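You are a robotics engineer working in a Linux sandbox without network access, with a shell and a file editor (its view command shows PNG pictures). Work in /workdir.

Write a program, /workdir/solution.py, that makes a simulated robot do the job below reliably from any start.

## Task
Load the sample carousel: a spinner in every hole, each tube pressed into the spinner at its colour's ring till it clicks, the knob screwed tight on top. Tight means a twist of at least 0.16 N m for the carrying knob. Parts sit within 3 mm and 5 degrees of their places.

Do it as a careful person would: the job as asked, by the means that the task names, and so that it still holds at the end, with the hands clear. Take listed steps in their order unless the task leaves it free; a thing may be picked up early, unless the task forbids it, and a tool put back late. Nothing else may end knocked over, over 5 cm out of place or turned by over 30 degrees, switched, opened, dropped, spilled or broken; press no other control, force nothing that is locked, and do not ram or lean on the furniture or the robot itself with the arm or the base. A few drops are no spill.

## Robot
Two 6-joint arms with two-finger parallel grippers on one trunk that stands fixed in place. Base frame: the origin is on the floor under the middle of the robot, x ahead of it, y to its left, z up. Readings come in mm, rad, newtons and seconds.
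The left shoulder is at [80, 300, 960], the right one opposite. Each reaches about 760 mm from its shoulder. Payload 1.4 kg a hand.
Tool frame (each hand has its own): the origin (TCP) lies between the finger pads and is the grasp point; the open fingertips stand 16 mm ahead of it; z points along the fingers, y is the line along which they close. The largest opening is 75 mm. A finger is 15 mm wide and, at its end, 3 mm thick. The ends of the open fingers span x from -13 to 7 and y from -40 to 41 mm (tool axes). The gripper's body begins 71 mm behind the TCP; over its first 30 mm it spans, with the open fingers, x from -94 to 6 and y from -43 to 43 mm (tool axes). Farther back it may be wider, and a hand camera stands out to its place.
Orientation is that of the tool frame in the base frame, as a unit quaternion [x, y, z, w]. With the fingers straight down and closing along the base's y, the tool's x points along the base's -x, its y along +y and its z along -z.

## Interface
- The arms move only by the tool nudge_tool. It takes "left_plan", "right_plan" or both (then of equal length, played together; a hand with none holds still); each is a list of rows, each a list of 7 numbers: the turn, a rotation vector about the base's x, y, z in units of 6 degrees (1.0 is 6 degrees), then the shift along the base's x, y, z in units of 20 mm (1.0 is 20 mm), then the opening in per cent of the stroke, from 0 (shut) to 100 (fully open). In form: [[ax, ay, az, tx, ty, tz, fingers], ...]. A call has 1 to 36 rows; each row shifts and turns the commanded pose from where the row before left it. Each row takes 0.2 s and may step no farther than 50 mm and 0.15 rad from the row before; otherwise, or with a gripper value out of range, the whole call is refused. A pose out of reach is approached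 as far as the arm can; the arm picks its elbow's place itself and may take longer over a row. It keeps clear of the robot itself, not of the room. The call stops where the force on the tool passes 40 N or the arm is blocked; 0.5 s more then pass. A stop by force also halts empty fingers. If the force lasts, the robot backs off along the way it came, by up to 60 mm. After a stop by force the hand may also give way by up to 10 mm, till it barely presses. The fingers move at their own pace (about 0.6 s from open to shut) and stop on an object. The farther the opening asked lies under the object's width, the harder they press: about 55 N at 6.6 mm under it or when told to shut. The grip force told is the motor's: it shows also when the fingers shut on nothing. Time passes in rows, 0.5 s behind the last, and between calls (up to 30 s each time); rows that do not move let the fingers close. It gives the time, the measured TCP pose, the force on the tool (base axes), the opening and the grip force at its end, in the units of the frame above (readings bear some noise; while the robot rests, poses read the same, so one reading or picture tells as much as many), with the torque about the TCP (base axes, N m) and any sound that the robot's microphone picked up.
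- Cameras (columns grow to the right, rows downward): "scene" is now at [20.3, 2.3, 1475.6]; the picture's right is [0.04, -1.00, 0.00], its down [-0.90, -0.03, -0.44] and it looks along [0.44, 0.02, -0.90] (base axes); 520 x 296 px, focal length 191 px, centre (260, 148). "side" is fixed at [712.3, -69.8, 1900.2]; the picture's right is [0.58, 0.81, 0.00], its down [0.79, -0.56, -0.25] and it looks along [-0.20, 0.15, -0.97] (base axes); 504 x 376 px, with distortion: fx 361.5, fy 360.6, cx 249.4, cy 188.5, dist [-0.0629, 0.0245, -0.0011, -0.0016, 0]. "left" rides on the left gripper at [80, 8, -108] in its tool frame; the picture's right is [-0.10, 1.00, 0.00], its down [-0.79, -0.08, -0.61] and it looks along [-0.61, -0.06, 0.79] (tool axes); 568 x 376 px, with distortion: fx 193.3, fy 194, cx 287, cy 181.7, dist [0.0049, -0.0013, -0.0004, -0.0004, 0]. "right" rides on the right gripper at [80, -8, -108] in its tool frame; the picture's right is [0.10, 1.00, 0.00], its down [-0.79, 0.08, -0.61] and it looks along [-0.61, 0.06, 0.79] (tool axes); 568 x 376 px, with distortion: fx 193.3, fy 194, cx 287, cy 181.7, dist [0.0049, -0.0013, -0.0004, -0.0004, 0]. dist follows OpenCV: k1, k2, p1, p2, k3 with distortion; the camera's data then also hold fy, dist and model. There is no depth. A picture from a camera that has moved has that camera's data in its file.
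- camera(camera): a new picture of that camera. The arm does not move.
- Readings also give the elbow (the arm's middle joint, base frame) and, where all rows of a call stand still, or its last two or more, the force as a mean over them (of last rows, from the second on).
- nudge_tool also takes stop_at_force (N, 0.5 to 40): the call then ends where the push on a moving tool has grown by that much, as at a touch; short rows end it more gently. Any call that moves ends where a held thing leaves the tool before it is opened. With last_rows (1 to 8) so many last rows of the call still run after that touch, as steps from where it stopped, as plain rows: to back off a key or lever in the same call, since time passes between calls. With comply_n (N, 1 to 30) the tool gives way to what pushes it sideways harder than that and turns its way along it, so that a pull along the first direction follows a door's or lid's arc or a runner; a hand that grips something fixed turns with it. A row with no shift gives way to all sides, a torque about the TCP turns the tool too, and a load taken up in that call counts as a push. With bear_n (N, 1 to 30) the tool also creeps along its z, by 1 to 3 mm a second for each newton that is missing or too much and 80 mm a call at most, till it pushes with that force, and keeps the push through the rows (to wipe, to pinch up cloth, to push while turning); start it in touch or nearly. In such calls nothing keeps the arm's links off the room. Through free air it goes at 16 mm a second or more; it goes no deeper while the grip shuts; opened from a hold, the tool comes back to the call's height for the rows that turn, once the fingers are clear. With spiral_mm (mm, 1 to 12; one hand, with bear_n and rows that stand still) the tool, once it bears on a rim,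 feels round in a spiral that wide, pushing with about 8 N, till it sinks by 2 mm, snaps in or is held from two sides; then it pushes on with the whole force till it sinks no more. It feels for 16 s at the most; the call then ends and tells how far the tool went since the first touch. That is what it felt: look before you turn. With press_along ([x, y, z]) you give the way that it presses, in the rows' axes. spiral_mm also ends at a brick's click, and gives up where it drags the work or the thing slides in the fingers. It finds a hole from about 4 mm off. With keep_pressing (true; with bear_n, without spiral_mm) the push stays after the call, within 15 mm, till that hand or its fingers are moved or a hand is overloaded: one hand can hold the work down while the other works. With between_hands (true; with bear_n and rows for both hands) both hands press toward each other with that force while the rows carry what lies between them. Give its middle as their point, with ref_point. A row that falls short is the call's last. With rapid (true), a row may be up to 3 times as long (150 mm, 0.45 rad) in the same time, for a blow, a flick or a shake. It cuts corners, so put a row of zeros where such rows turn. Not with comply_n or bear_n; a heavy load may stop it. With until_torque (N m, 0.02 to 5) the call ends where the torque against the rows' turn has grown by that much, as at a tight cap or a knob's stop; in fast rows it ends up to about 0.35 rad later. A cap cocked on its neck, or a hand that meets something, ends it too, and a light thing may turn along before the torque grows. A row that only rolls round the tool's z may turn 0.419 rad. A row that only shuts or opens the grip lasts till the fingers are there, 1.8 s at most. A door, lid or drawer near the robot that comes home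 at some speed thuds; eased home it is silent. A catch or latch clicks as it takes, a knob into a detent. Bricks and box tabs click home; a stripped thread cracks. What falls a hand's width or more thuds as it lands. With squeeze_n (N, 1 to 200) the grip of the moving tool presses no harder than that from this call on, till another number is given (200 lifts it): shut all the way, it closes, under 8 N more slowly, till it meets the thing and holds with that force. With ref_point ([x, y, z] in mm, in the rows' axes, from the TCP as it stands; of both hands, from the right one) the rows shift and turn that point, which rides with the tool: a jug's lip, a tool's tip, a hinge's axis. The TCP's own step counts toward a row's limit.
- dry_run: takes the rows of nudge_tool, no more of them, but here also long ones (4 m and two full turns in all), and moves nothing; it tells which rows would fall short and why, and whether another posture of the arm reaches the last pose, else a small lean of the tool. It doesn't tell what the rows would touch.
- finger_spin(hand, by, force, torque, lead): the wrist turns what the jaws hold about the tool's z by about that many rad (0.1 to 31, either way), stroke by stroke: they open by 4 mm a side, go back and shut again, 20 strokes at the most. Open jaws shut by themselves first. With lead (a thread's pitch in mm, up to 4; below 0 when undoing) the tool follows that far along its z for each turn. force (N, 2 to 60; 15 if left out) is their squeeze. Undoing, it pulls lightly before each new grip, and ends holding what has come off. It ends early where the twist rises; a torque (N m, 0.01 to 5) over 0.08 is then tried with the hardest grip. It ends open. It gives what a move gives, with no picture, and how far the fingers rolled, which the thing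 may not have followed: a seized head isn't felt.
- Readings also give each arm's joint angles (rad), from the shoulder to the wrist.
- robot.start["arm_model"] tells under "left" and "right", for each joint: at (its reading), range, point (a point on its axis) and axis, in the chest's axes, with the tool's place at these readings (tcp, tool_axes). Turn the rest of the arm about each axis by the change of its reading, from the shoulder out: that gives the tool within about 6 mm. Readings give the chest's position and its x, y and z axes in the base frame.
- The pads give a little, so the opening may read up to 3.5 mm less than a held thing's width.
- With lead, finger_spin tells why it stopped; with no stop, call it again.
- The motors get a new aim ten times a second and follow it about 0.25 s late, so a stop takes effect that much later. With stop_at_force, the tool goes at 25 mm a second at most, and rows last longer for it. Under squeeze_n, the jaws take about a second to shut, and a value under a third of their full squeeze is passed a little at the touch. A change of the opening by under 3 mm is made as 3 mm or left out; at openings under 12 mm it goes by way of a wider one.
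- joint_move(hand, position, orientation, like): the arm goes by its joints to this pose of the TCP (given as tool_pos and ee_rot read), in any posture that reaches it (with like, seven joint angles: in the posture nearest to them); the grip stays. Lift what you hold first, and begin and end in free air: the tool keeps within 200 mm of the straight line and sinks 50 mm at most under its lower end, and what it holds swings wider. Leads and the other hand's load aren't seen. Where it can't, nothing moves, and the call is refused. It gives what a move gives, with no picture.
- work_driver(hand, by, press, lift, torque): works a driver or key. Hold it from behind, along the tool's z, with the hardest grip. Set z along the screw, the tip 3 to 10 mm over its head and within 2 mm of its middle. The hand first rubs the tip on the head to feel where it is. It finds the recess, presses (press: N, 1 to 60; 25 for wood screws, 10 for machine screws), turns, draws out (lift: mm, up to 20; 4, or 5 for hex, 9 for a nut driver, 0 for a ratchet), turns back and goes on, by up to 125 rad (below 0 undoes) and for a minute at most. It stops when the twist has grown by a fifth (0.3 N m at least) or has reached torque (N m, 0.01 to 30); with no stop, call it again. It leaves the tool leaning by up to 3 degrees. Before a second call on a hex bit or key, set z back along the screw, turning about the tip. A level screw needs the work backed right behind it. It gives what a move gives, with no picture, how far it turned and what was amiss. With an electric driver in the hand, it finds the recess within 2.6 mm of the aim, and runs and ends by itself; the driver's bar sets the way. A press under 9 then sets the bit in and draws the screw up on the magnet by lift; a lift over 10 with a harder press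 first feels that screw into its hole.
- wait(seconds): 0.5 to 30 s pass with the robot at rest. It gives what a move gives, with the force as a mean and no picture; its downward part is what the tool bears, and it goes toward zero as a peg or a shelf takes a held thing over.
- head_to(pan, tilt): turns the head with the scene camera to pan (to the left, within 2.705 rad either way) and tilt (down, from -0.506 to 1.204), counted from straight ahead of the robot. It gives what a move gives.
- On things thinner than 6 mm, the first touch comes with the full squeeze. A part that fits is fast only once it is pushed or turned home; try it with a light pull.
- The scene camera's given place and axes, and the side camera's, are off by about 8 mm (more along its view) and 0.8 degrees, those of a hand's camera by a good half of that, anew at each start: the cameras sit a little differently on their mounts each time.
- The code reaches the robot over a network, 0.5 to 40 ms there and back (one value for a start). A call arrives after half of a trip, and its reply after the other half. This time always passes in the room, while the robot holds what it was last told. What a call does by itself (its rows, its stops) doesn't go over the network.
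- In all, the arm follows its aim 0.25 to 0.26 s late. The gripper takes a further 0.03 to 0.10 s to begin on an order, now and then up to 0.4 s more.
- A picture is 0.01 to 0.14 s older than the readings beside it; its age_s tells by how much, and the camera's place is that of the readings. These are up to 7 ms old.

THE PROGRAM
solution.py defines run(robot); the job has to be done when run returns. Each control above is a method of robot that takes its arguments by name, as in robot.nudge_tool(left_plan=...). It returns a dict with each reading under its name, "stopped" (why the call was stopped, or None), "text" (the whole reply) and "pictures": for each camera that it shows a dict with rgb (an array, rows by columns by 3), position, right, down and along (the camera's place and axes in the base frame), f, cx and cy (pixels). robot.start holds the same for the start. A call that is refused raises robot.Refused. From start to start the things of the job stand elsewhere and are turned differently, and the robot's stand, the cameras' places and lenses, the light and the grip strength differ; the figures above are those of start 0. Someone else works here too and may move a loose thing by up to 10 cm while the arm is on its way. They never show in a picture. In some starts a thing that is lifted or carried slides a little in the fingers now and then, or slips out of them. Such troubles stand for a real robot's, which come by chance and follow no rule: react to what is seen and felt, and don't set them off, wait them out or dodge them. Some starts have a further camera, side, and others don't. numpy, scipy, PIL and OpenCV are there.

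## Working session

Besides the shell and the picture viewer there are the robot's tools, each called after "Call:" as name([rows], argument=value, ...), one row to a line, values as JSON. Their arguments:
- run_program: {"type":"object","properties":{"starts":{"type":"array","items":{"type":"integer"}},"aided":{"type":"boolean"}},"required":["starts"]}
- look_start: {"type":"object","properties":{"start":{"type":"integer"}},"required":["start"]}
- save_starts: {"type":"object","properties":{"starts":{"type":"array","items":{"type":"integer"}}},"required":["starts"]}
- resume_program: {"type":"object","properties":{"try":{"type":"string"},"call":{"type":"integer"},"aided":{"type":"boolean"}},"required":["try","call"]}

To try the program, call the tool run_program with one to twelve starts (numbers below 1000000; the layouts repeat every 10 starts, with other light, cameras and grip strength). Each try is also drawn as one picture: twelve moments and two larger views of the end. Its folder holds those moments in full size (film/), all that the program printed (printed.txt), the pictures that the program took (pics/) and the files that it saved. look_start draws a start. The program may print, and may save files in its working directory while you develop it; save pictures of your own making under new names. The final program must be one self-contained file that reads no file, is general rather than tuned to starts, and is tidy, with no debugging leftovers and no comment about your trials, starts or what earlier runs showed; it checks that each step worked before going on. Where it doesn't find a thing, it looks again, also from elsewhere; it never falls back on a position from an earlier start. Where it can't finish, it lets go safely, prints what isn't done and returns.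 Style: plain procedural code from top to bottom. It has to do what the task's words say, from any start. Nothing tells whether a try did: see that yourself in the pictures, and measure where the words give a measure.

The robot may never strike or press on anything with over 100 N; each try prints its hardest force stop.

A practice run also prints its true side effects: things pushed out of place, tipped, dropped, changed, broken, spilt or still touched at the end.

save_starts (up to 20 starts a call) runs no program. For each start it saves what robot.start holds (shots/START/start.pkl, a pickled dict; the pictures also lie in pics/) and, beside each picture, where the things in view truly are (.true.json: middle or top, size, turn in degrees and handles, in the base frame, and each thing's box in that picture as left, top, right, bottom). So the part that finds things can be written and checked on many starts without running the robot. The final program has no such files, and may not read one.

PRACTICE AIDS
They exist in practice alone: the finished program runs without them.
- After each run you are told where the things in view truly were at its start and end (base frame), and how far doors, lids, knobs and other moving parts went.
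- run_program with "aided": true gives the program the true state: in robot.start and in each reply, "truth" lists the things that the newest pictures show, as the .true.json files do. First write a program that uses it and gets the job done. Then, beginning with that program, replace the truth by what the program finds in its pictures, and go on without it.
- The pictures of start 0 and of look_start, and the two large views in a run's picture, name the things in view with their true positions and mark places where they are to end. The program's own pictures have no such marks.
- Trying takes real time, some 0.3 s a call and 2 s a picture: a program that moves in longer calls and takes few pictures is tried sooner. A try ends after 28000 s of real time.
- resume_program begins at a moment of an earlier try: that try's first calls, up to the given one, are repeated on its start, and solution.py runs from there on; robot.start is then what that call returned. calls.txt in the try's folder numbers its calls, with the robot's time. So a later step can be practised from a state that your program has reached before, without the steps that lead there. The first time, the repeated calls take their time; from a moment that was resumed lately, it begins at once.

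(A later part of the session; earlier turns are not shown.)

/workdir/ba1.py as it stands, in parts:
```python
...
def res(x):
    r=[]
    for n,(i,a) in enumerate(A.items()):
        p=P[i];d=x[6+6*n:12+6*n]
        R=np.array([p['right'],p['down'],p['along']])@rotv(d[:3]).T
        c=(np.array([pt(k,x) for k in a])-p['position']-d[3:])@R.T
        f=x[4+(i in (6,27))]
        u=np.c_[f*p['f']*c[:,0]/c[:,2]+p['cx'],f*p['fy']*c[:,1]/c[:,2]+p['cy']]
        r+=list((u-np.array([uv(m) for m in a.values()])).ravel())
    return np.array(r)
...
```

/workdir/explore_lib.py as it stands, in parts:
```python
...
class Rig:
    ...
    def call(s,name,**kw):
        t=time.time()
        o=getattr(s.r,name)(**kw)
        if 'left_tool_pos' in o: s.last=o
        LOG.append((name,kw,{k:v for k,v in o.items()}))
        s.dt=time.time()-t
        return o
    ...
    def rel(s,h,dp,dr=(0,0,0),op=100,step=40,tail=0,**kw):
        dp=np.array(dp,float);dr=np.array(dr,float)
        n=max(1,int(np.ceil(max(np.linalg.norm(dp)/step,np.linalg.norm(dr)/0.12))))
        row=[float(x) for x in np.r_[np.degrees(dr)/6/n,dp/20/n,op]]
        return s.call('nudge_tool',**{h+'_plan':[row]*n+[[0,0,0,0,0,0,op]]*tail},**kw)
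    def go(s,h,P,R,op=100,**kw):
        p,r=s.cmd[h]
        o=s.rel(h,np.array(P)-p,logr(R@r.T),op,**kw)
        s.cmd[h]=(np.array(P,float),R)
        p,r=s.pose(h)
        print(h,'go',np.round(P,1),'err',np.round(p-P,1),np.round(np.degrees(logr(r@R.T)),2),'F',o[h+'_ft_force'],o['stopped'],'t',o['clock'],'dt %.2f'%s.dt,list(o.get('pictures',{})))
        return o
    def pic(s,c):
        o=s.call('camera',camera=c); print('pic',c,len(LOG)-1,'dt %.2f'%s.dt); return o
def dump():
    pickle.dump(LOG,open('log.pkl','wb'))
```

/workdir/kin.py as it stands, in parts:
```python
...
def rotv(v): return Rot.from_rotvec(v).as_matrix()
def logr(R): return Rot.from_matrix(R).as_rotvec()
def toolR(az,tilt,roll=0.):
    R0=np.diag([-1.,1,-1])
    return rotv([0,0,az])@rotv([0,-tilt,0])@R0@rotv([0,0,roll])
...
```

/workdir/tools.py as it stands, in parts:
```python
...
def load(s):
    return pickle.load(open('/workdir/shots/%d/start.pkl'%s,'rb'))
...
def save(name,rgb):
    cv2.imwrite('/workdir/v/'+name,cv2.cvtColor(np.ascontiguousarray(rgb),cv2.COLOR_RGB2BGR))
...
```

Call:
run_program(starts=[0,12])

```text
start 0: the program ran to its end; ended at 88 s after 142 calls; force stops 0; side effects: none; picture: runs/004_start0/film.png
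truly, at the start (base frame, mm): sample carousel middle [583.0, 21.0, 839.0], turned -91.0 degrees; carousel spinner middle [498.0, 190.0, 783.0], turned 16.0 degrees; carousel spinner middle [484.0, 238.0, 783.0], turned 41.0 degrees; carousel spinner middle [470.0, 286.0, 783.0], turned 66.0 degrees; carousel spinner middle [457.0, 334.0, 783.0], turned 91.0 degrees; carousel spinner middle [549.0, 204.0, 783.0], turned 116.0 degrees; carousel spinner middle [536.0, 252.0, 783.0], turned 141.0 degrees; carousel spinner middle [522.0, 300.0, 783.0], turned 166.0 degrees; carousel spinner middle [509.0, 349.0, 783.0], turned -169.0 degrees; red-capped tube middle [479.0, -233.0, 836.0], turned 17.0 degrees; blue-capped tube middle [414.0, -200.0, 836.0], turned 17.0 degrees; yellow-capped tube middle [451.0, -137.0, 836.0], turned 17.0 degrees; green-capped tube middle [441.0, -296.0, 836.0], turned 17.0 degrees; white-capped tube middle [400.0, -153.0, 836.0], turned 17.0 degrees; purple-capped tube middle [464.0, -185.0, 836.0], turned 17.0 degrees; orange-capped tube middle [427.0, -248.0, 836.0], turned 17.0 degrees
truly, at the end (base frame, mm): sample carousel middle [583.0, 21.0, 839.0], turned -91.0 degrees; carousel spinner middle [498.0, 190.0, 783.0], turned 16.0 degrees; carousel spinner middle [484.0, 238.0, 783.0], turned 41.0 degrees; carousel spinner middle [470.0, 286.0, 783.0], turned 66.0 degrees; carousel spinner middle [457.0, 334.0, 783.0], turned 91.0 degrees; carousel spinner middle [549.0, 204.0, 783.0], turned 116.0 degrees; carousel spinner middle [536.0, 252.0, 783.0], turned 141.0 degrees; carousel spinner middle [522.0, 300.0, 783.0], turned 166.0 degrees; carousel spinner middle [509.0, 349.0, 783.0], turned -169.0 degrees; red-capped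 tube middle [479.0, -233.0, 836.0], turned 17.0 degrees; blue-capped tube middle [414.0, -200.0, 836.0], turned 17.0 degrees; yellow-capped tube middle [451.0, -137.0, 836.0], turned 17.0 degrees; green-capped tube middle [441.0, -296.0, 836.0], turned 17.0 degrees; white-capped tube middle [400.0, -153.0, 836.0], turned 17.0 degrees; purple-capped tube middle [464.0, -185.0, 836.0], turned 17.0 degrees; orange-capped tube middle [427.0, -248.0, 836.0], turned 17.0 degrees
.11] [-0.3, 0.3, 0.8] [-0.05, 0.0, 0.02]
0 -1 cmd-q [-0.33  0.71  1.14  0.37 -0.14 -0.47] q [27.9  24.29 74.71 43.77 89.9   0.11] [0.6, -0.3, 0.8] [-0.01, 0.0, 0.04]
0 -1 cmd-q [-0.25  0.71  1.14  0.37 -0.14 -0.47] q [26.81 24.29 74.71 43.77 89.9   0.11] [0.2, -0.4, 1.5] [0.0, -0.05, 0.0]
0 1 cmd-q [ 0.35  0.71  1.14  0.26 -0.14 -0.53] q [27.22 24.29 74.71 43.89 89.9   0.17] [-0.4, 0.8, 0.2] [0.0, -0.05, 0.0]
4 1 cmd-q [ 0.35  0.59  1.14  0.26  0.63 -0.47] q [27.22 24.41 74.71 43.89 90.13  0.11] [0.4, 0.1, 1.4] [-0.08, -0.02, 0.02]
4 1 cmd-q [ 0.35  0.59  1.02  0.26  0.94 -0.47] q [27.22 24.41 74.83 43.89 90.81  0.11] [0.6, 0.3, 1.6] [-0.02, 0.02, -0.02]
4 2 cmd-q [ 0.35  0.59  0.85  0.26  1.05 -0.47] q [27.22 24.41 75.   43.89 92.7   0.11] [0.1, -0.2, 0.6] [-0.06, 0.0, -0.04]
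4 -1 cmd-q [ 0.35  0.59  0.85  0.26  0.05 -0.47] q [27.22 24.41 75.   43.89 92.7   0.11] [0.0, -0.3, -0.2] [-0.05, -0.03, 0.0]
4 -1 cmd-q [ 0.35  0.59  0.85  0.26 -0.72 -0.47] q [27.22 24.41 75.   43.89 92.48  0.11] [1.2, 0.7, 1.7] [-0.02, -0.04, 0.01]
4 -2 cmd-q [ 0.35  0.59  0.74  0.26 -1.06 -0.47] q [27.22 24.41 75.11 43.89 90.81  0.11] [-1.4, 0.2, 0.0] [0.0, -0.04, 0.05]
4 -2 cmd-q [ 0.35  0.59  0.74  0.37 -0.82 -0.47] q [27.22 24.41 75.11 43.77 88.58  0.11] [-0.3, 0.6, 0.9] [-0.01, -0.04, 0.04]
4 2 cmd-q [ 0.3   0.59  0.74  0.26  0.77 -0.47] q [27.27 24.41 75.11 43.89 88.98  0.11] [-0.3, 0.5, 0.5] [-0.06, 0.0, -0.03]
5 1 cmd-q [0.3  0.59 0.74 0.26 0.77 0.47] q [27.27 24.41 75.11 43.89 88.98  0.17] [-0.6, 1.1, 0.0] [-0.03, -0.02, -0.03]
5 1 cmd-q [0.3  0.59 0.74 0.26 0.77 0.73] q [27.27 24.41 75.11 43.89 88.98  0.92] [2.2, -0.8, 1.2] [-0.01, -0.02, -0.03]
5 2 cmd-q [0.3  0.59 0.74 0.26 0.77 1.12] q [27.27 24.41 75.11 43.89 88.98  2.52] [0.9, 0.3, 1.4] [-0.01, 0.0, -0.08]
5 -1 cmd-q [0.3  0.59 0.74 0.26 0.77 0.12] q [27.27 24.41 75.11 43.89 88.98  2.52] [0.4, 1.1, 0.5] [-0.06, -0.01, -0.02]
5 -1 cmd-q [ 0.3   0.59  0.68  0.26  0.77 -0.76] q [27.27 24.41 75.17 43.89 88.98  2.41] [-0.1, -0.5, 2.4] [-0.02, 0.0, 0.0]
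5 -2 cmd-q [ 0.3   0.59  0.68  0.26  0.77 -0.93] q [27.27 24.41 75.17 43.89 88.98  0.57] [0.4, 1.3, 0.0] [-0.06, -0.01, 0.02]
5 -2 cmd-q [ 0.3   0.59  0.68  0.26  0.77 -0.75] q [27.27 24.41 75.17 43.89 88.98 -1.6 ] [0.0, 1.1, 0.0] [-0.07, -0.01, 0.03]
5 2 cmd-q [0.3  0.59 0.68 0.26 0.77 1.02] q [27.27 24.41 75.17 43.89 88.98 -1.38] [-1.0, 1.0, -0.3] [0.04, -0.08, -0.04]
pic left 136 dt 0.92
75.0
pic left 138 dt 0.92
50.0
pic left 140 dt 1.15
25.0
pic left 142 dt 0.98
0.0

start 12: the program ran to its end; ended at 90 s after 142 calls; force stops 0; side effects: none; picture: runs/004_start12/film.png
truly, at the start (base frame, mm): sample carousel middle [611.0, 26.0, 839.0], turned -87.0 degrees; carousel spinner middle [449.0, 211.0, 783.0], turned 22.0 degrees; carousel spinner middle [431.0, 257.0, 783.0], turned 47.0 degrees; carousel spinner middle [412.0, 304.0, 783.0], turned 72.0 degrees; carousel spinner middle [393.0, 350.0, 783.0], turned 97.0 degrees; carousel spinner middle [499.0, 231.0, 783.0], turned 122.0 degrees; carousel spinner middle [481.0, 278.0, 783.0], turned 147.0 degrees; carousel spinner middle [462.0, 324.0, 783.0], turned 172.0 degrees; carousel spinner middle [443.0, 370.0, 783.0], turned -163.0 degrees; red-capped tube middle [527.0, -250.0, 836.0], turned 7.0 degrees; blue-capped tube middle [470.0, -207.0, 836.0], turned 7.0 degrees; yellow-capped tube middle [517.0, -151.0, 836.0], turned 7.0 degrees; green-capped tube middle [480.0, -306.0, 836.0], turned 7.0 degrees; white-capped tube middle [463.0, -158.0, 836.0], turned 7.0 degrees; purple-capped tube middle [521.0, -200.0, 836.0], turned 7.0 degrees; orange-capped tube middle [474.0, -257.0, 836.0], turned 7.0 degrees
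truly, at the end (base frame, mm): sample carousel middle [611.0, 26.0, 839.0], turned -87.0 degrees; carousel spinner middle [449.0, 211.0, 783.0], turned 22.0 degrees; carousel spinner middle [431.0, 257.0, 783.0], turned 47.0 degrees; carousel spinner middle [412.0, 304.0, 783.0], turned 72.0 degrees; carousel spinner middle [393.0, 350.0, 783.0], turned 97.0 degrees; carousel spinner middle [499.0, 231.0, 783.0], turned 122.0 degrees; carousel spinner middle [481.0, 278.0, 783.0], turned 147.0 degrees; carousel spinner middle [462.0, 324.0, 783.0], turned 172.0 degrees; carousel spinner middle [443.0, 370.0, 783.0], turned -163.0 degrees; red-capped tube middle [527.0, -250.0, 836.0], turned 7.0 degrees; blue-capped tube middle [470.0, -207.0, 836.0], turned 7.0 degrees; yellow-capped tube middle [517.0, -151.0, 836.0], turned 7.0 degrees; green-capped tube middle [480.0, -306.0, 836.0], turned 7.0 degrees; white-capped tube middle [463.0, -158.0, 836.0], turned 7.0 degrees; purple-capped tube middle [521.0, -200.0, 836.0], turned 7.0 degrees; orange-capped tube middle [474.0, -257.0, 836.0], turned 7.0 degrees
[0.7, -1.0, 0.9] [0.0, 0.02, 0.01]
0 -1 cmd-q [-0.33  0.49  0.66  0.38  0.25 -0.47] q [27.9  24.52 75.17 43.77 89.5   0.11] [0.2, -0.2, 1.7] [-0.03, -0.01, 0.0]
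0 -1 cmd-q [-0.3   0.49  0.55  0.38  0.25 -0.47] q [26.87 24.52 75.29 43.77 89.5   0.11] [1.5, -1.1, 0.0] [-0.03, -0.03, 0.0]
0 1 cmd-q [ 0.3   0.49  0.55  0.38  0.25 -0.47] q [27.27 24.52 75.29 43.77 89.5   0.11] [0.3, 0.1, 0.3] [-0.02, -0.01, 0.01]
4 1 cmd-q [ 0.3   0.49  0.55  0.38  1.14 -0.47] q [27.27 24.52 75.29 43.77 89.61  0.11] [0.7, -0.1, 0.6] [-0.05, 0.0, 0.02]
4 1 cmd-q [ 0.3   0.49  0.55  0.38  0.94 -0.47] q [27.27 24.52 75.29 43.77 90.81  0.11] [0.5, -0.3, 0.6] [-0.06, 0.03, -0.01]
4 2 cmd-q [ 0.3   0.49  0.55  0.38  1.04 -0.47] q [27.27 24.52 75.29 43.77 92.7   0.11] [-0.2, -0.4, 1.1] [-0.04, 0.01, 0.03]
4 -1 cmd-q [ 0.3   0.49  0.55  0.38  0.16 -0.47] q [27.27 24.52 75.29 43.77 92.59  0.11] [0.5, -0.7, -0.1] [-0.02, -0.05, 0.0]
4 -1 cmd-q [ 0.3   0.49  0.55  0.38 -0.67 -0.47] q [27.27 24.52 75.29 43.77 92.42  0.11] [0.8, 0.1, -0.4] [0.02, 0.0, 0.05]
4 -2 cmd-q [ 0.3   0.49  0.44  0.38 -0.95 -0.47] q [27.27 24.52 75.4  43.77 90.7   0.11] [-0.4, -0.1, 0.0] [0.02, 0.0, 0.01]
4 -2 cmd-q [ 0.19  0.49  0.44  0.38 -0.94 -0.47] q [27.39 24.52 75.4  43.77 88.69  0.11] [1.1, -0.8, 0.1] [0.05, -0.01, 0.06]
4 2 cmd-q [ 0.3   0.43  0.44  0.38  0.83 -0.47] q [27.27 24.58 75.4  43.77 88.92  0.11] [-0.9, 0.0, -0.7] [-0.01, -0.02, 0.03]
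5 1 cmd-q [0.19 0.43 0.44 0.38 0.77 0.48] q [27.39 24.58 75.4  43.77 88.98  0.17] [-0.3, 1.1, 0.8] [-0.04, -0.02, 0.0]
5 1 cmd-q [0.19 0.43 0.44 0.38 0.65 0.96] q [27.39 24.58 75.4  43.77 89.09  0.69] [1.1, -0.6, 0.0] [-0.03, -0.04, -0.05]
5 2 cmd-q [0.19 0.43 0.44 0.38 0.65 1.07] q [27.39 24.58 75.4  43.77 89.09  2.58] [0.0, 0.2, 0.7] [-0.03, -0.03, -0.06]
5 -1 cmd-q [0.19 0.43 0.44 0.38 0.65 0.07] q [27.39 24.58 75.4  43.77 89.09  2.58] [-1.4, 0.3, 0.3] [-0.05, -0.02, -0.03]
5 -1 cmd-q [ 0.19  0.43  0.44  0.38  0.65 -0.87] q [27.39 24.58 75.4  43.77 89.09  2.52] [0.0, -0.7, 0.5] [-0.04, 0.01, 0.02]
5 -2 cmd-q [ 0.19  0.43  0.44  0.38  0.65 -0.75] q [27.39 24.58 75.4  43.77 89.09  0.4 ] [-0.3, -0.5, 0.4] [-0.06, 0.02, 0.0]
5 -2 cmd-q [ 0.19  0.43  0.44  0.27  0.65 -0.86] q [27.39 24.58 75.4  43.89 89.09 -1.49] [-0.8, 1.5, -0.5] [-0.05, -0.04, 0.05]
5 2 cmd-q [0.19 0.43 0.44 0.38 0.65 0.97] q [27.39 24.58 75.4  43.77 89.09 -1.32] [0.6, 0.4, 1.0] [0.0, -0.04, -0.04]
pic left 136 dt 0.92
75.0
pic left 138 dt 1.04
49.9
pic left 140 dt 1.26
25.0
pic left 142 dt 0.93
0.0
```

```bash
cd /workdir; head -52 runs/004_start0/printed.txt | sed 's/ q \[.*\] \[.*\] \[.*\]//' | paste - <(head -52 runs/004_start12/printed.txt | sed 's/ q \[.*\] \[.*\] \[.*\]//') | cut -c1-130; ls -la --time-style=full-iso runs/004_start*/{solution.py,printed.txt}
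```

```text
left go [ 400  300 1000] err [ 3.3  0.6 -6.4] [ 0.25  0.66 -0.77] F [0.0, -0.2, -1.1] None t 1.2 dt 1.30 []	left go [ 400  300 100
left go [490  75 990] err [-10.8   5.1   0.4] [0.25 1.46 1.03] F [-3.2, 0.8, -1.2] None t 3.7 dt 1.92 []	left go [490  75 990] err
pic left 3 dt 1.57	pic left 3 dt 1.45
[-0.05  1.4  -1.27 -1.63 -0.26 -1.04]	[ 0.3   1.23 -0.88 -1.62  0.37 -0.75]
[-0.05  1.4  -1.27 -1.63 -0.26 -1.04]	[ 0.3   1.23 -0.88 -1.62  0.37 -0.75]
[-0.05  1.4  -1.15 -1.63 -0.26 -1.04]	[ 0.3   1.12 -0.77 -1.62  0.37 -0.64]
3 2 cmd-q [ 0.07  1.28 -0.92  0.37 -0.14 -0.93]	3 2 cmd-q [ 0.3   1.12 -0.77  0.26  0.37 -0.64]
3 2 cmd-q [ 0.07  1.28 -0.92  0.94 -0.14 -0.87]	3 2 cmd-q [ 0.19  1.12 -0.65  1.17  0.37 -0.64]
3 2 cmd-q [-0.05  1.28 -0.75  1.33 -0.26 -0.76]	3 2 cmd-q [ 0.19  1.12 -0.65  0.94  0.37 -0.64]
3 2 cmd-q [ 0.07  1.22 -0.75  0.87 -0.14 -0.64]	3 2 cmd-q [ 0.3   1.12 -0.65  0.93  0.37 -0.64]
3 2 cmd-q [ 0.18  0.99 -0.52  0.75 -0.14 -0.64]	3 2 cmd-q [ 0.19  1.12 -0.65  0.87  0.37 -0.52]
3 -2 cmd-q [ 0.07  0.88 -0.24 -1.25 -0.14 -0.53]	3 -2 cmd-q [ 0.19  1.   -0.54 -1.07  0.37 -0.64]
3 -2 cmd-q [-0.05  0.88 -0.24 -2.16 -0.14 -0.64]	3 -2 cmd-q [ 0.19  1.   -0.54 -1.47  0.37 -0.64]
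3 -2 cmd-q [-0.05  0.88 -0.24 -1.87 -0.26 -0.53]	3 -2 cmd-q [ 0.19  1.   -0.54 -1.35  0.37 -0.64]
3 -2 cmd-q [ 0.07  0.88 -0.24 -2.15 -0.14 -0.53]	3 -2 cmd-q [ 0.19  1.   -0.54 -1.57  0.37 -0.64]
3 -2 cmd-q [ 0.07  0.88 -0.12 -1.86 -0.26 -0.53]	3 -2 cmd-q [ 0.19  1.   -0.54 -1.62  0.37 -0.64]
3 -2 cmd-q [ 0.07  0.88 -0.12 -2.14 -0.26 -0.53]	3 -2 cmd-q [ 0.19  1.   -0.48 -1.96  0.37 -0.64]
3 -2 cmd-q [ 0.07  0.88 -0.12 -1.74 -0.26 -0.53]	3 -2 cmd-q [ 0.19  1.   -0.48 -1.67  0.25 -0.75]
3 -2 cmd-q [ 0.07  0.82 -0.12 -2.13 -0.26 -0.53]	3 -2 cmd-q [ 0.19  1.   -0.48 -1.95  0.37 -0.75]
3 2 cmd-q [-0.05  0.82 -0.12 -0.13 -0.26 -0.53]	3 2 cmd-q [ 0.19  1.   -0.48  0.05  0.25 -0.64]
3 2 cmd-q [ 0.07  0.82 -0.12  1.12 -0.26 -0.53]	3 2 cmd-q [ 0.19  1.   -0.48  1.25  0.37 -0.64]
3 2 cmd-q [ 0.07  0.82 -0.06  0.83 -0.26 -0.53]	3 2 cmd-q [ 0.19  1.   -0.48  1.53  0.25 -0.64]
1 1 cmd-q [-0.05  1.59 -0.12  0.83 -0.26 -0.53]	1 1 cmd-q [ 0.19  1.83 -0.48  1.47  0.37 -0.64]
1 1 cmd-q [-0.05  1.39 -0.12  0.83 -0.26 -0.53]	1 1 cmd-q [ 0.07  1.4  -0.48  1.18  0.25 -0.64]
1 1 cmd-q [ 0.07  1.47 -0.12  0.83 -0.14 -0.53]	1 1 cmd-q [ 0.19  1.48 -0.54  1.24  0.37 -0.64]
1 -1 cmd-q [-0.05  0.47 -0.12  0.83 -0.26 -0.53]	1 -1 cmd-q [ 0.19  0.48 -0.48  0.96  0.37 -0.64]
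1 -1 cmd-q [ 0.07 -0.41 -0.06  0.43 -0.26 -0.53]	1 -1 cmd-q [ 0.19 -0.52 -0.37  0.67  0.37 -0.64]
1 -1 cmd-q [ 0.07 -1.41 -0.06  0.43 -0.26 -0.53]	1 -1 cmd-q [ 0.19 -1.4  -0.37  0.38  0.37 -0.64]
1 -1 cmd-q [ 0.07 -2.3  -0.06  0.43 -0.14 -0.53]	1 -1 cmd-q [ 0.19 -2.   -0.25  0.38  0.25 -0.64]
1 -1 cmd-q [-0.05 -2.21  0.05  0.43 -0.26 -0.53]	1 -1 cmd-q [ 0.19 -1.91 -0.25  0.38  0.37 -0.64]
1 -1 cmd-q [-0.05 -2.01  0.05  0.37 -0.26 -0.53]	1 -1 cmd-q [ 0.19 -2.28 -0.14  0.38  0.37 -0.64]
1 1 cmd-q [-0.05 -1.12  0.05  0.43 -0.26 -0.53]	1 1 cmd-q [ 0.19 -1.28 -0.14  0.38  0.37 -0.64]
1 1 cmd-q [ 0.07 -0.12  0.05  0.43 -0.26 -0.53]	1 1 cmd-q [ 0.19 -0.4  -0.25  0.38  0.37 -0.52]
1 1 cmd-q [-0.05  0.82  0.05  0.43 -0.26 -0.53]	1 1 cmd-q [ 0.07  0.6  -0.25  0.38  0.25 -0.52]
2 1 cmd-q [ 0.07  0.82  0.94  0.43 -0.14 -0.53]	2 1 cmd-q [ 0.19  0.6   0.63  0.38  0.37 -0.52]
2 1 cmd-q [-0.05  0.82  1.25  0.37 -0.26 -0.53]	2 1 cmd-q [ 0.19  0.6   0.26  0.38  0.37 -0.52]
2 1 cmd-q [-0.05  0.82  1.56  0.43 -0.26 -0.53]	2 1 cmd-q [ 0.19  0.6   1.03  0.38  0.37 -0.52]
2 -1 cmd-q [ 0.07  0.82  0.56  0.43 -0.26 -0.53]	2 -1 cmd-q [ 0.19  0.6   0.14  0.38  0.37 -0.52]
2 -1 cmd-q [ 0.07  0.82 -0.32  0.37 -0.14 -0.53]	2 -1 cmd-q [ 0.3   0.6  -0.74  0.38  0.37 -0.52]
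2 -1 cmd-q [ 0.18  0.82 -0.52  0.37 -0.14 -0.53]	2 -1 cmd-q [ 0.19  0.49 -0.88  0.38  0.25 -0.52]
2 -1 cmd-q [ 0.07  0.82 -1.12  0.43 -0.26 -0.53]	2 -1 cmd-q [ 0.19  0.49 -0.74  0.38  0.25 -0.52]
2 -1 cmd-q [ 0.18  0.82 -1.15  0.43 -0.26 -0.47]	2 -1 cmd-q [ 0.19  0.49 -0.59  0.38  0.37 -0.52]
2 -1 cmd-q [ 0.07  0.82 -0.66  0.37 -0.26 -0.47]	2 -1 cmd-q [ 0.19  0.49 -0.67  0.38  0.25 -0.52]
2 1 cmd-q [ 0.07  0.71  0.34  0.37 -0.26 -0.47]	2 1 cmd-q [ 0.19  0.49  0.33  0.38  0.37 -0.52]
2 1 cmd-q [-0.05  0.71  1.23  0.37 -0.26 -0.53]	2 1 cmd-q [ 0.19  0.49  1.15  0.38  0.25 -0.47]
2 1 cmd-q [-0.05  0.71  1.25  0.37 -0.26 -0.53]	2 1 cmd-q [ 0.19  0.49  0.95  0.38  0.37 -0.47]
0 0.5 cmd-q [ 0.39  0.71  1.25  0.37 -0.26 -0.53]	0 0.5 cmd-q [ 0.46  0.49  0.72  0.38  0.25 -0.52]
0 0.5 cmd-q [ 0.38  0.71  1.25  0.37 -0.26 -0.47]	0 0.5 cmd-q [ 0.5   0.49  0.72  0.38  0.25 -0.52]
0 1 cmd-q [ 0.29  0.71  1.25  0.26 -0.26 -0.53]	0 1 cmd-q [ 0.47  0.49  0.72  0.38  0.37 -0.52]
0 -0.5 cmd-q [-0.04  0.71  1.25  0.26 -0.26 -0.47]	0 -0.5 cmd-q [ 0.2   0.49  0.72  0.38  0.37 -0.47]
0 -0.5 cmd-q [-0.31  0.59  1.25  0.26 -0.26 -0.47]	0 -0.5 cmd-q [-0.25  0.49  0.72  0.38  0.37 -0.47]
0 -1 cmd-q [-0.33  0.71  1.14  0.37 -0.14 -0.47]	0 -1 cmd-q [-0.33  0.49  0.66  0.38  0.25 -0.47]
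-rw-r--r-- 1 agent agent 8494 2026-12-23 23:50:27.724510556 +0000 runs/004_start0/printed.txt
-rw-r--r-- 1 agent agent 3875 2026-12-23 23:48:04.686354488 +0000 runs/004_start0/solution.py
-rw-r--r-- 1 agent agent 8498 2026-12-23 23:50:31.956510366 +0000 runs/004_start12/printed.txt
-rw-r--r-- 1 agent agent 3875 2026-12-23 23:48:08.077883342 +0000 runs/004_start12/solution.py
```

```bash
cd /workdir; cat > vis0.py <<'EOF'
import cv2, numpy as np
from kin import *
def camera_of(p):
    R=np.array([p['right'],p['down'],p['along']],float);u,_,v=np.linalg.svd(R)
    return dict(R=u@v,C=np.array(p['position'],float),fx=p['f'],fy=p.get('fy',p['f']),cx=p['cx'],cy=p['cy'],dist=np.array(p.get('dist',np.zeros(5)),float),img=cv2.GaussianBlur(p['rgb'].astype('f4'),(0,0),0.6))
def project(cam,X):
    c=(np.asarray(X,float)-cam['C'])@cam['R'].T
    z=np.maximum(c[...,2],1.);x=c[...,0]/z;y=c[...,1]/z
    k1,k2,p1,p2,_=cam['dist'];r=np.minimum(x*x+y*y,4);g=1+k1*r+k2*r*r
    return np.stack([cam['fx']*(x*g+2*p1*x*y+p2*(r+2*x*x))+cam['cx'],cam['fy']*(y*g+p1*(r+2*y*y)+2*p2*x*y)+cam['cy']],-1)
def sample(img,uv):
    s=uv.shape[:-1];uv=uv.reshape(-1,s[-1],2).astype('f4')
    return cv2.remap(img,uv[...,0],uv[...,1],cv2.INTER_CUBIC,borderMode=cv2.BORDER_REPLICATE).reshape(*s,-1)
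def circle(c,r,n,w):
    a=(np.arange(n)+.5)*2*np.pi/n;N=np.c_[np.cos(a),np.sin(a),0*a]
    return np.array(c)+r*N,np.c_[-N[:,1],N[:,0],0*a],N,np.tile(np.array(w,float)/np.linalg.norm(w),(n,1))
def hidden(cam,X,c,r,z0,z1):
    d=X-cam['C'];o=cam['C'][:2]-np.array(c[:2]);a=(d[:,:2]**2).sum(1);b=d[:,:2]@o;D=b*b-a*(o@o-r*r)
    s=np.sqrt(np.maximum(D,0));t0=np.maximum((-b-s)/a,0);t1=np.minimum((-b+s)/a,1)
    za=cam['C'][2]+t0*d[:,2];zb=cam['C'][2]+t1*d[:,2]
    return (D>0)&(t1>t0)&(np.maximum(za,zb)>z0)&(np.minimum(za,zb)<z1)
def normals(cam,X,T,N):
    u=project(cam,X);t=project(cam,X+.1*T)-u;n=np.c_[-t[:,1],t[:,0]];n/=np.linalg.norm(n,axis=1)[:,None]+1e-12
    n*=np.sign(((project(cam,X+.1*N)-u)*n).sum(1))[:,None]
    return u,n
def edges(cam,u,n,W,w):
    o=np.arange(-w-.5,w+.51,.5)
    pr=(sample(cam['img'],u[:,None]+o[None,:,None]*n[:,None])*W[:,None]).sum(2)
    g=pr[:,2:]-pr[:,:-2];o=o[1:-1]
    k=np.argmax(g*(1-.3*(o/w)**2),1);i=np.arange(len(k));ok=(k>0)&(k<len(o)-1);k=np.clip(k,1,len(o)-2)
    a,b,c=g[i,k-1],g[i,k],g[i,k+1]
    return o[k]+.25*np.clip((a-c)/np.minimum(a-2*b+c,-1e-6),-2,2),b*ok
def moved(cam,x,piv=None):
    c=dict(cam);r=rotv(x[:3]);piv=cam['C'] if piv is None else piv
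    c['R']=cam['R']@r.T;c['C']=piv+r@(cam['C']-piv)+x[3:6]
    return c
RINGW=[(.3,1,1),(1,.7,.2),(.1,.3,1),(1,.6,1),None,(.7,1,.4),(.1,.6,1),(1,1,1)]
def car_model(cam,c,a0,g=(72,20,12,104,876,97,746,866)):
    F=[];tag=[]
    for k,w in enumerate(RINGW):
        if w is None:continue
        h=[c[0]+g[0]*np.cos(a0-k*np.pi/4),c[1]+g[0]*np.sin(a0-k*np.pi/4),g[4]]
        F.append(circle(h,g[1],40,w));tag+=[k]*40
    F.append(circle([c[0],c[1],g[4]],g[3],120,(-1,-.8,-.5)));tag+=[8]*120
    F.append(circle([c[0],c[1],g[7]],g[3],120,(-1,-.8,-.5)));tag+=[9]*120
    F.append(circle([c[0],c[1],g[6]],g[5],120,(-1,-.6,0)));tag+=[10]*120
    X,T,N,W=[np.vstack(f) for f in zip(*F)];tag=np.array(tag)
    face=((cam['C']-X)[:,:2]*N[:,:2]).sum(1)
    ok=~hidden(cam,X,c,29,746,930)&~((tag==8)&(face>0))&~((tag==9)&(face<0))&~((tag==10)&((face>0)|hidden(cam,X,c,106,865,877)))
    return X,T,N,W,tag,ok
def gripmask(cam):
    g=cam['img'].mean(2)
    m=(g<85).astype('u1');m=cv2.morphologyEx(m,cv2.MORPH_OPEN,np.ones((3,3),'u1'));m[:140]=0
    n,l=cv2.connectedComponents(m);return cv2.dilate((l==l[360,284]).astype('u1'),np.ones((5,5),'u1'))
def fit(cam,model,ws=(8,5,3,2,2),mask=None):
    for w in ws:
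        X,T,N,W,tag,ok=model(cam)
        u,n=normals(cam,X,T,N)
        H,Wd=cam['img'].shape[:2]
        ok=ok&(u[:,0]>3)&(u[:,0]<Wd-4)&(u[:,1]>3)&(u[:,1]<H-4)
        if mask is not None: ok[ok]&=mask[u[ok,1].astype(int),u[ok,0].astype(int)]==0
        d,s=edges(cam,u,n,W,w);ok&=s>6
        Jm=np.stack([((project(moved(cam,np.eye(6)[k]*e),X)-u)*n).sum(1)/e for k,e in enumerate([1e-4]*3+[.01]*3)],1)
        x=np.zeros(6);pr=np.diag([1/.1**2]*3+[1/30**2]*3)
        for sc in (w,w/2,w/3,w/4,w/4):
            r=d-Jm@x;wt=ok*np.minimum(s,30)/30/(1+(r/sc)**2)**2
            x=np.linalg.solve(Jm.T@(Jm*wt[:,None])+pr*.1,Jm.T@(wt*d))
        cam=moved(cam,x)
    r=d-Jm@x
    return cam,dict(r=r,ok=ok,tag=tag,u=u,n=n,d=d,X=X,wt=wt)
EOF
cat > an2.py <<'EOF'
from vis0 import *; from tools import *
import sys
np.set_printoptions(precision=2,suppress=True,linewidth=200)
run,c,a0=(('004_start0',(583,21),157.3),('004_start12',(611,26),161.3))[int(sys.argv[1])]
L=pickle.load(open('runs/%s/log.pkl'%run,'rb'))
m=L[0][2]['arm_model']['left'];x=np.zeros(6);first=True
out=[]
for i,(n,kw,o) in enumerate(L):
    if 'left_tool_pos' in o:last=o
    if n!='camera':continue
    c0=camera_of(o['pictures']['left']);mask=gripmask(c0)
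    cam,inf=fit(moved(c0,x),lambda k:car_model(k,c,np.radians(a0)),ws=(12,10,8,5,3,2,2,2) if first else (4,3,2,2),mask=mask)
    x=np.r_[logr(cam['R'].T@c0['R']),cam['C']-c0['C']]
    tp=np.array(last['left_tool_pos']);Rt=Rot.from_quat(last['left_ee_rot']).as_matrix()
    e=cam['C']+rotv(x[:3])@(tp-c0['C'])-tp
    q=np.array(last['left_joint angles'])[J]
    good=inf['ok']&(abs(inf['r'])<1)
    out.append((i,q,x,e))
    print(i,np.degrees(q).round(1),'rot(tool)',np.degrees(Rt.T@x[:3]),'tcp',(Rt.T@e).round(1),good.sum(),inf['r'][good].std().round(2))
    if first:
        print([(t,inf['r'][inf['ok']&(inf['tag']==t)].mean().round(2)) for t in range(11) if t!=4 and (inf['ok']&(inf['tag']==t)).any()])
        im=up(o['pictures']['left']['rgb'],5).copy()
        for u,k in zip(inf['u'],inf['ok']):
            if k:cv2.circle(im,tuple((u*5+2.5).astype(int)),1,(255,0,255),-1)
        save('a.png',im[::-1,::-1][700:1880,900:2000])
    first=False
EOF
python3 an2.py 0 | awk 'NR<3||NR%2==0'
```

```text
3 [27.6 23.6 77.2 45.8 90.   0.7] rot(tool) [ 0.3   0.89 -2.13] tcp [ 8.3  5.6 -4.5] 360 0.26
[(0, np.float64(0.08)), (1, np.float64(0.08)), (2, np.float64(0.39)), (3, np.float64(0.02)), (5, np.float64(-0.01)), (6, np.float64(0.21)), (7, np.float64(-0.09)), (8, np.float64(-0.09)), (9, np.float64(0.78)), (10, np.float64(1.22))]
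10 [27.5 23.7 76.8 47.2 89.9  0.5] rot(tool) [ 0.3   0.74 -2.06] tcp [ 8.1  5.1 -4.6] 363 0.26
14 [27.5 23.8 76.6 51.3 89.9  0.3] rot(tool) [ 0.38  0.71 -2.13] tcp [ 7.5  4.6 -4.7] 346 0.27
18 [27.5 24.1 76.1 53.4 89.9  0.2] rot(tool) [ 0.48  0.86 -2.13] tcp [ 7.5  4.6 -4.9] 323 0.28
22 [27.6 24.1 76.1 50.  90.   0.2] rot(tool) [ 0.44  0.85 -2.08] tcp [ 8.   5.2 -4.7] 353 0.26
26 [27.5 24.1 76.  46.  90.   0.2] rot(tool) [ 0.4   0.92 -2.  ] tcp [ 8.   4.6 -4.4] 354 0.23
30 [27.5 24.1 76.  41.9 90.   0.2] rot(tool) [ 0.31  0.91 -1.98] tcp [ 8.4  5.5 -4. ] 355 0.26
34 [27.6 24.2 76.  40.3 90.   0.2] rot(tool) [ 0.27  0.85 -1.98] tcp [ 8.3  5.7 -3.9] 355 0.25
38 [27.5 24.2 75.9 43.3 90.   0.2] rot(tool) [ 0.29  0.79 -1.97] tcp [ 8.2  5.6 -4.1] 355 0.25
42 [27.6 25.6 76.  43.3 90.   0.2] rot(tool) [ 0.31  0.76 -2.07] tcp [ 7.4  5.9 -4.1] 357 0.25
46 [27.6 26.5 76.  43.3 90.   0.2] rot(tool) [ 0.37  0.83 -2.05] tcp [ 8.   5.8 -4.1] 352 0.24
50 [27.5 26.4 75.9 43.7 90.   0.2] rot(tool) [ 0.36  0.98 -1.99] tcp [ 8.6  4.9 -3.3] 354 0.26
54 [27.6 25.2 75.8 43.7 90.   0.2] rot(tool) [ 0.33  1.01 -2.04] tcp [ 8.8  5.7 -2.9] 353 0.24
58 [27.6 24.1 75.8 43.7 90.   0.2] rot(tool) [ 0.3   0.94 -2.04] tcp [ 8.3  5.6 -3.2] 360 0.27
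62 [27.6 24.2 75.8 43.7 90.   0.2] rot(tool) [ 0.31  0.82 -1.98] tcp [ 8.   5.2 -3.9] 360 0.26
66 [27.6 24.2 76.6 43.8 90.   0.2] rot(tool) [ 0.33  0.8  -2.02] tcp [ 7.6  5.4 -4.3] 356 0.25
70 [27.5 24.2 77.3 43.7 90.   0.2] rot(tool) [ 0.33  0.83 -1.99] tcp [ 7.8  5.  -4.3] 350 0.24
74 [27.4 24.2 76.4 43.8 89.9  0.2] rot(tool) [ 0.43  0.86 -1.88] tcp [ 8.1  4.6 -4.2] 356 0.24
78 [27.4 24.2 75.  43.7 90.   0.1] rot(tool) [ 0.34  0.92 -1.89] tcp [ 8.3  4.3 -4. ] 354 0.24
82 [27.5 24.3 73.5 43.8 90.   0.1] rot(tool) [ 0.28  0.83 -1.92] tcp [ 8.2  4.8 -3.8] 356 0.25
86 [27.6 24.3 74.6 43.8 90.   0.2] rot(tool) [ 0.3   0.77 -2.01] tcp [ 7.9  5.7 -4. ] 357 0.26
90 [28.2 24.3 74.6 43.8 90.   0.1] rot(tool) [ 0.16  0.79 -2.08] tcp [ 8.   6.5 -4.1] 359 0.26
94 [29.1 24.3 74.6 43.9 90.   0.1] rot(tool) [ 0.31  0.78 -1.95] tcp [ 7.6  5.1 -4.1] 357 0.24
98 [27.9 24.3 74.7 43.8 89.9  0.1] rot(tool) [ 0.32  0.8  -1.81] tcp [ 7.9  3.5 -3.9] 355 0.26
102 [27.2 24.3 74.7 43.9 89.9  0.2] rot(tool) [ 0.2   0.81 -2.06] tcp [ 7.9  6.5 -3.9] 358 0.25
106 [27.2 24.4 74.8 43.9 90.8  0.1] rot(tool) [ 0.4   0.84 -2.1 ] tcp [ 8.1  5.9 -4.1] 351 0.23
110 [27.2 24.4 75.  43.9 92.7  0.1] rot(tool) [ 0.4   0.85 -2.01] tcp [ 7.9  6.2 -3.7] 356 0.26
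114 [27.2 24.4 75.1 43.9 90.8  0.1] rot(tool) [ 0.13  0.85 -2.06] tcp [ 8.1  6.7 -4.2] 352 0.23
118 [27.3 24.4 75.1 43.9 89.   0.1] rot(tool) [ 0.43  0.8  -2.08] tcp [ 8.   5.8 -4. ] 355 0.24
122 [27.3 24.4 75.1 43.9 89.   0.9] rot(tool) [ 0.38  0.83 -1.93] tcp [ 7.9  6.3 -4.3] 356 0.25
126 [27.3 24.4 75.1 43.9 89.   2.5] rot(tool) [ 0.37  0.82 -2.07] tcp [ 7.7  6.1 -4.2] 357 0.25
130 [27.3 24.4 75.2 43.9 89.   0.6] rot(tool) [ 0.41  0.81 -2.13] tcp [ 7.8  5.9 -4.3] 356 0.25
134 [27.3 24.4 75.2 43.9 89.  -1.4] rot(tool) [ 0.4   0.8  -1.94] tcp [ 8.1  5.7 -3.8] 355 0.24
138 [27.3 24.5 75.2 43.9 89.  -1.4] rot(tool) [ 0.44  0.79 -1.96] tcp [ 7.9  5.8 -4.2] 355 0.24
142 [27.4 24.5 75.2 43.9 89.  -1.2] rot(tool) [ 0.43  0.79 -1.96] tcp [ 7.9  5.8 -4.2] 353 0.24
```

View /workdir/v/a.png

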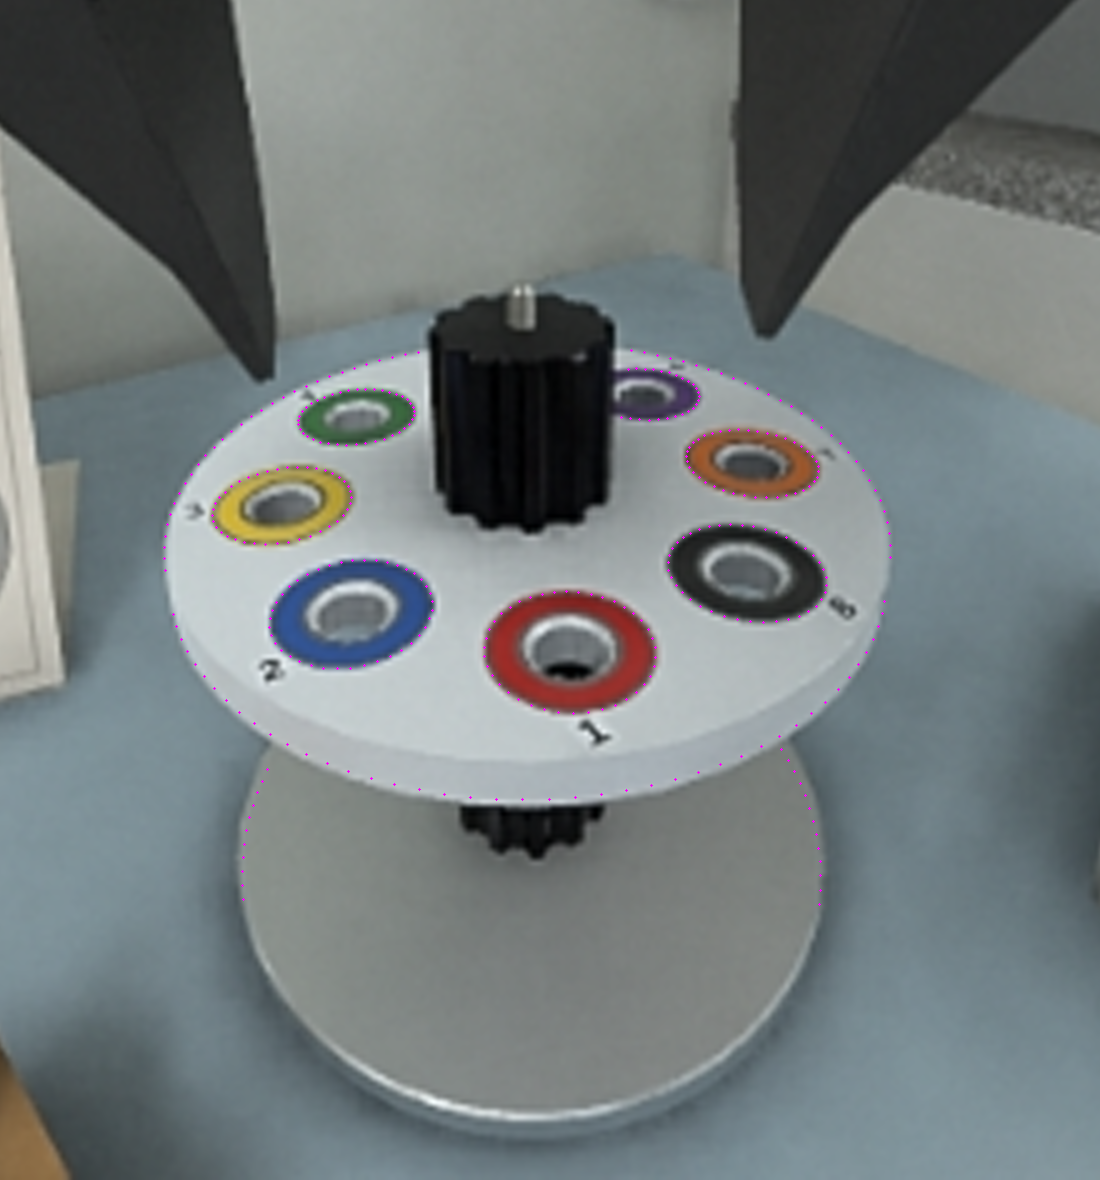

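```bash
cd /workdir; cat > e3.py <<'EOF'
def run(robot):
    g=Rig(robot); rad=np.radians
    def show(t):
        o=g.last;print(t,o['left_tool_pos'],o['left_ft_force'],o['left_wrist_torque'],o['left_opening'],o['left_grip_force'],o['stopped'],[(x['centre'],x['yaw']) for x in g.call('camera',camera='scene')['truth'] if 'sample' in x['name']])
    try:
        g.go('left',[400,300,1000],toolR(0,rad(20)))
        R=toolR(rad(-28),rad(50))
        g.go('left',[520,55,960],R,tail=3)
        g.go('left',[580,22,908],R,tail=4,step=10);g.pic('left');show('at')
        g.rel('left',[0,0,0],op=0,tail=6,squeeze_n=25);g.pic('left');show('grip')
        for k in range(3):
            g.rel('left',[0,0,0],[0,0,rad(7)],op=0,tail=3);show('turn')
        for k in range(3):
            g.rel('left',[-12,6,0],op=0,tail=3);show('pull')
        for k in range(3):
            g.rel('left',[0,0,20],op=0,tail=3);show('lift')
        g.rel('left',[0,0,-60],op=0,tail=3,step=8);show('down')
        g.rel('left',[0,0,0],op=100,tail=4)
        g.rel('left',[-50,25,60],op=100,tail=3);show('end')
    finally:
        dump()
EOF
cat kin.py explore_lib.py e3.py > solution.py
```

```text
(no output)
```

Call:
run_program(starts=[0], aided=true)

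```text
start 0: the program ran to its end; ended at 30 s after 31 calls; force stops 0; side effects: none; picture: runs/005_start0/film.png
truly, at the start (base frame, mm): sample carousel middle [583.0, 21.0, 839.0], turned -91.0 degrees; carousel spinner middle [498.0, 190.0, 783.0], turned 16.0 degrees; carousel spinner middle [484.0, 238.0, 783.0], turned 41.0 degrees; carousel spinner middle [470.0, 286.0, 783.0], turned 66.0 degrees; carousel spinner middle [457.0, 334.0, 783.0], turned 91.0 degrees; carousel spinner middle [549.0, 204.0, 783.0], turned 116.0 degrees; carousel spinner middle [536.0, 252.0, 783.0], turned 141.0 degrees; carousel spinner middle [522.0, 300.0, 783.0], turned 166.0 degrees; carousel spinner middle [509.0, 349.0, 783.0], turned -169.0 degrees; red-capped tube middle [479.0, -233.0, 836.0], turned 17.0 degrees; blue-capped tube middle [414.0, -200.0, 836.0], turned 17.0 degrees; yellow-capped tube middle [451.0, -137.0, 836.0], turned 17.0 degrees; green-capped tube middle [441.0, -296.0, 836.0], turned 17.0 degrees; white-capped tube middle [400.0, -153.0, 836.0], turned 17.0 degrees; purple-capped tube middle [464.0, -185.0, 836.0], turned 17.0 degrees; orange-capped tube middle [427.0, -248.0, 836.0], turned 17.0 degrees
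truly, at the end (base frame, mm): sample carousel middle [560.0, 33.0, 839.0], turned -88.0 degrees; carousel spinner middle [498.0, 190.0, 783.0], turned 16.0 degrees; carousel spinner middle [484.0, 238.0, 783.0], turned 41.0 degrees; carousel spinner middle [470.0, 286.0, 783.0], turned 66.0 degrees; carousel spinner middle [457.0, 334.0, 783.0], turned 91.0 degrees; carousel spinner middle [549.0, 204.0, 783.0], turned 116.0 degrees; carousel spinner middle [536.0, 252.0, 783.0], turned 141.0 degrees; carousel spinner middle [522.0, 300.0, 783.0], turned 166.0 degrees; carousel spinner middle [509.0, 349.0, 783.0], turned -169.0 degrees; red-capped tube middle [479.0, -233.0, 836.0], turned 17.0 degrees; blue-capped tube middle [414.0, -200.0, 836.0], turned 17.0 degrees; yellow-capped tube middle [451.0, -137.0, 836.0], turned 17.0 degrees; green-capped tube middle [441.0, -296.0, 836.0], turned 17.0 degrees; white-capped tube middle [400.0, -153.0, 836.0], turned 17.0 degrees; purple-capped tube middle [464.0, -185.0, 836.0], turned 17.0 degrees; orange-capped tube middle [427.0, -248.0, 836.0], turned 17.0 degrees
left go [ 400  300 1000] err [ 3.5  0.6 -5.7] [ 0.16  0.19 -0.9 ] F [0.0, -0.3, -1.2] None t 1.2 dt 0.96 []
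left go [520  55 960] err [-11.2   5.   -4. ] [0.3  2.12 0.84] F [-2.7, 0.7, -0.5] None t 3.7 dt 1.39 []
left go [580  22 908] err [-8.3  5.3  2.4] [0.06 1.61 0.77] F [-3.8, 2.4, -0.1] None t 6.8 dt 1.85 []
pic left 4 dt 1.70
at [571.7, 27.3, 910.4] [-3.8, 2.4, -0.1] [0.0, 0.09, 0.02] 75.0 0.0 None [([583.0, 21.0, 839.0], -91.0)]
pic left 7 dt 1.12
grip [570.4, 23.8, 909.7] [-5.5, 3.9, 1.5] [0.01, -0.06, 0.03] 54.0 21.3 None [([583.0, 21.0, 839.0], -91.0)]
turn [569.3, 22.0, 909.7] [-7.2, 5.2, -0.5] [-0.22, -0.15, -0.76] 53.6 26.7 None [([583.0, 21.0, 839.0], -91.0)]
turn [569.2, 20.3, 909.9] [-6.8, 4.4, 0.8] [-0.04, -0.16, -0.85] 53.6 26.6 None [([583.0, 19.0, 839.0], -88.0)]
turn [570.8, 19.0, 909.9] [-4.4, 2.8, 0.6] [0.21, -0.09, -0.47] 53.2 23.8 None [([583.0, 19.0, 839.0], -88.0)]
pull [570.7, 18.9, 910.6] [2.6, -3.1, 3.6] [0.17, -0.07, -0.46] 53.2 23.8 None [([583.0, 19.0, 839.0], -88.0)]
pull [569.2, 19.5, 910.6] [8.3, -5.9, 0.9] [0.51, -0.01, -0.15] 53.2 23.0 None [([583.0, 19.0, 839.0], -88.0)]
pull [563.7, 23.5, 912.9] [9.3, -5.5, 0.3] [0.21, -0.1, -0.34] 53.0 22.4 None [([580.0, 22.0, 842.0], -87.0)]
lift [559.5, 27.3, 915.6] [7.2, -2.3, -4.2] [-0.05, -0.14, -0.13] 52.8 22.8 None [([577.0, 26.0, 843.0], -87.0)]
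lift [554.6, 30.9, 917.7] [7.3, -2.7, -7.9] [-0.27, -0.11, 0.16] 52.8 22.6 None [([574.0, 30.0, 845.0], -85.0)]
lift [543.0, 35.7, 917.0] [4.1, -1.8, -11.2] [-0.31, -0.14, 0.12] 52.8 28.0 None [([560.0, 37.0, 842.0], -85.0)]
down [546.7, 32.7, 910.6] [2.2, -5.2, 3.8] [0.68, 0.22, 0.15] 52.8 27.9 None [([560.0, 33.0, 839.0], -88.0)]
end [500.5, 58.9, 968.2] [3.3, -1.6, 0.9] [-0.01, -0.04, -0.05] 74.8 0.0 None [([560.0, 33.0, 839.0], -88.0)]
```

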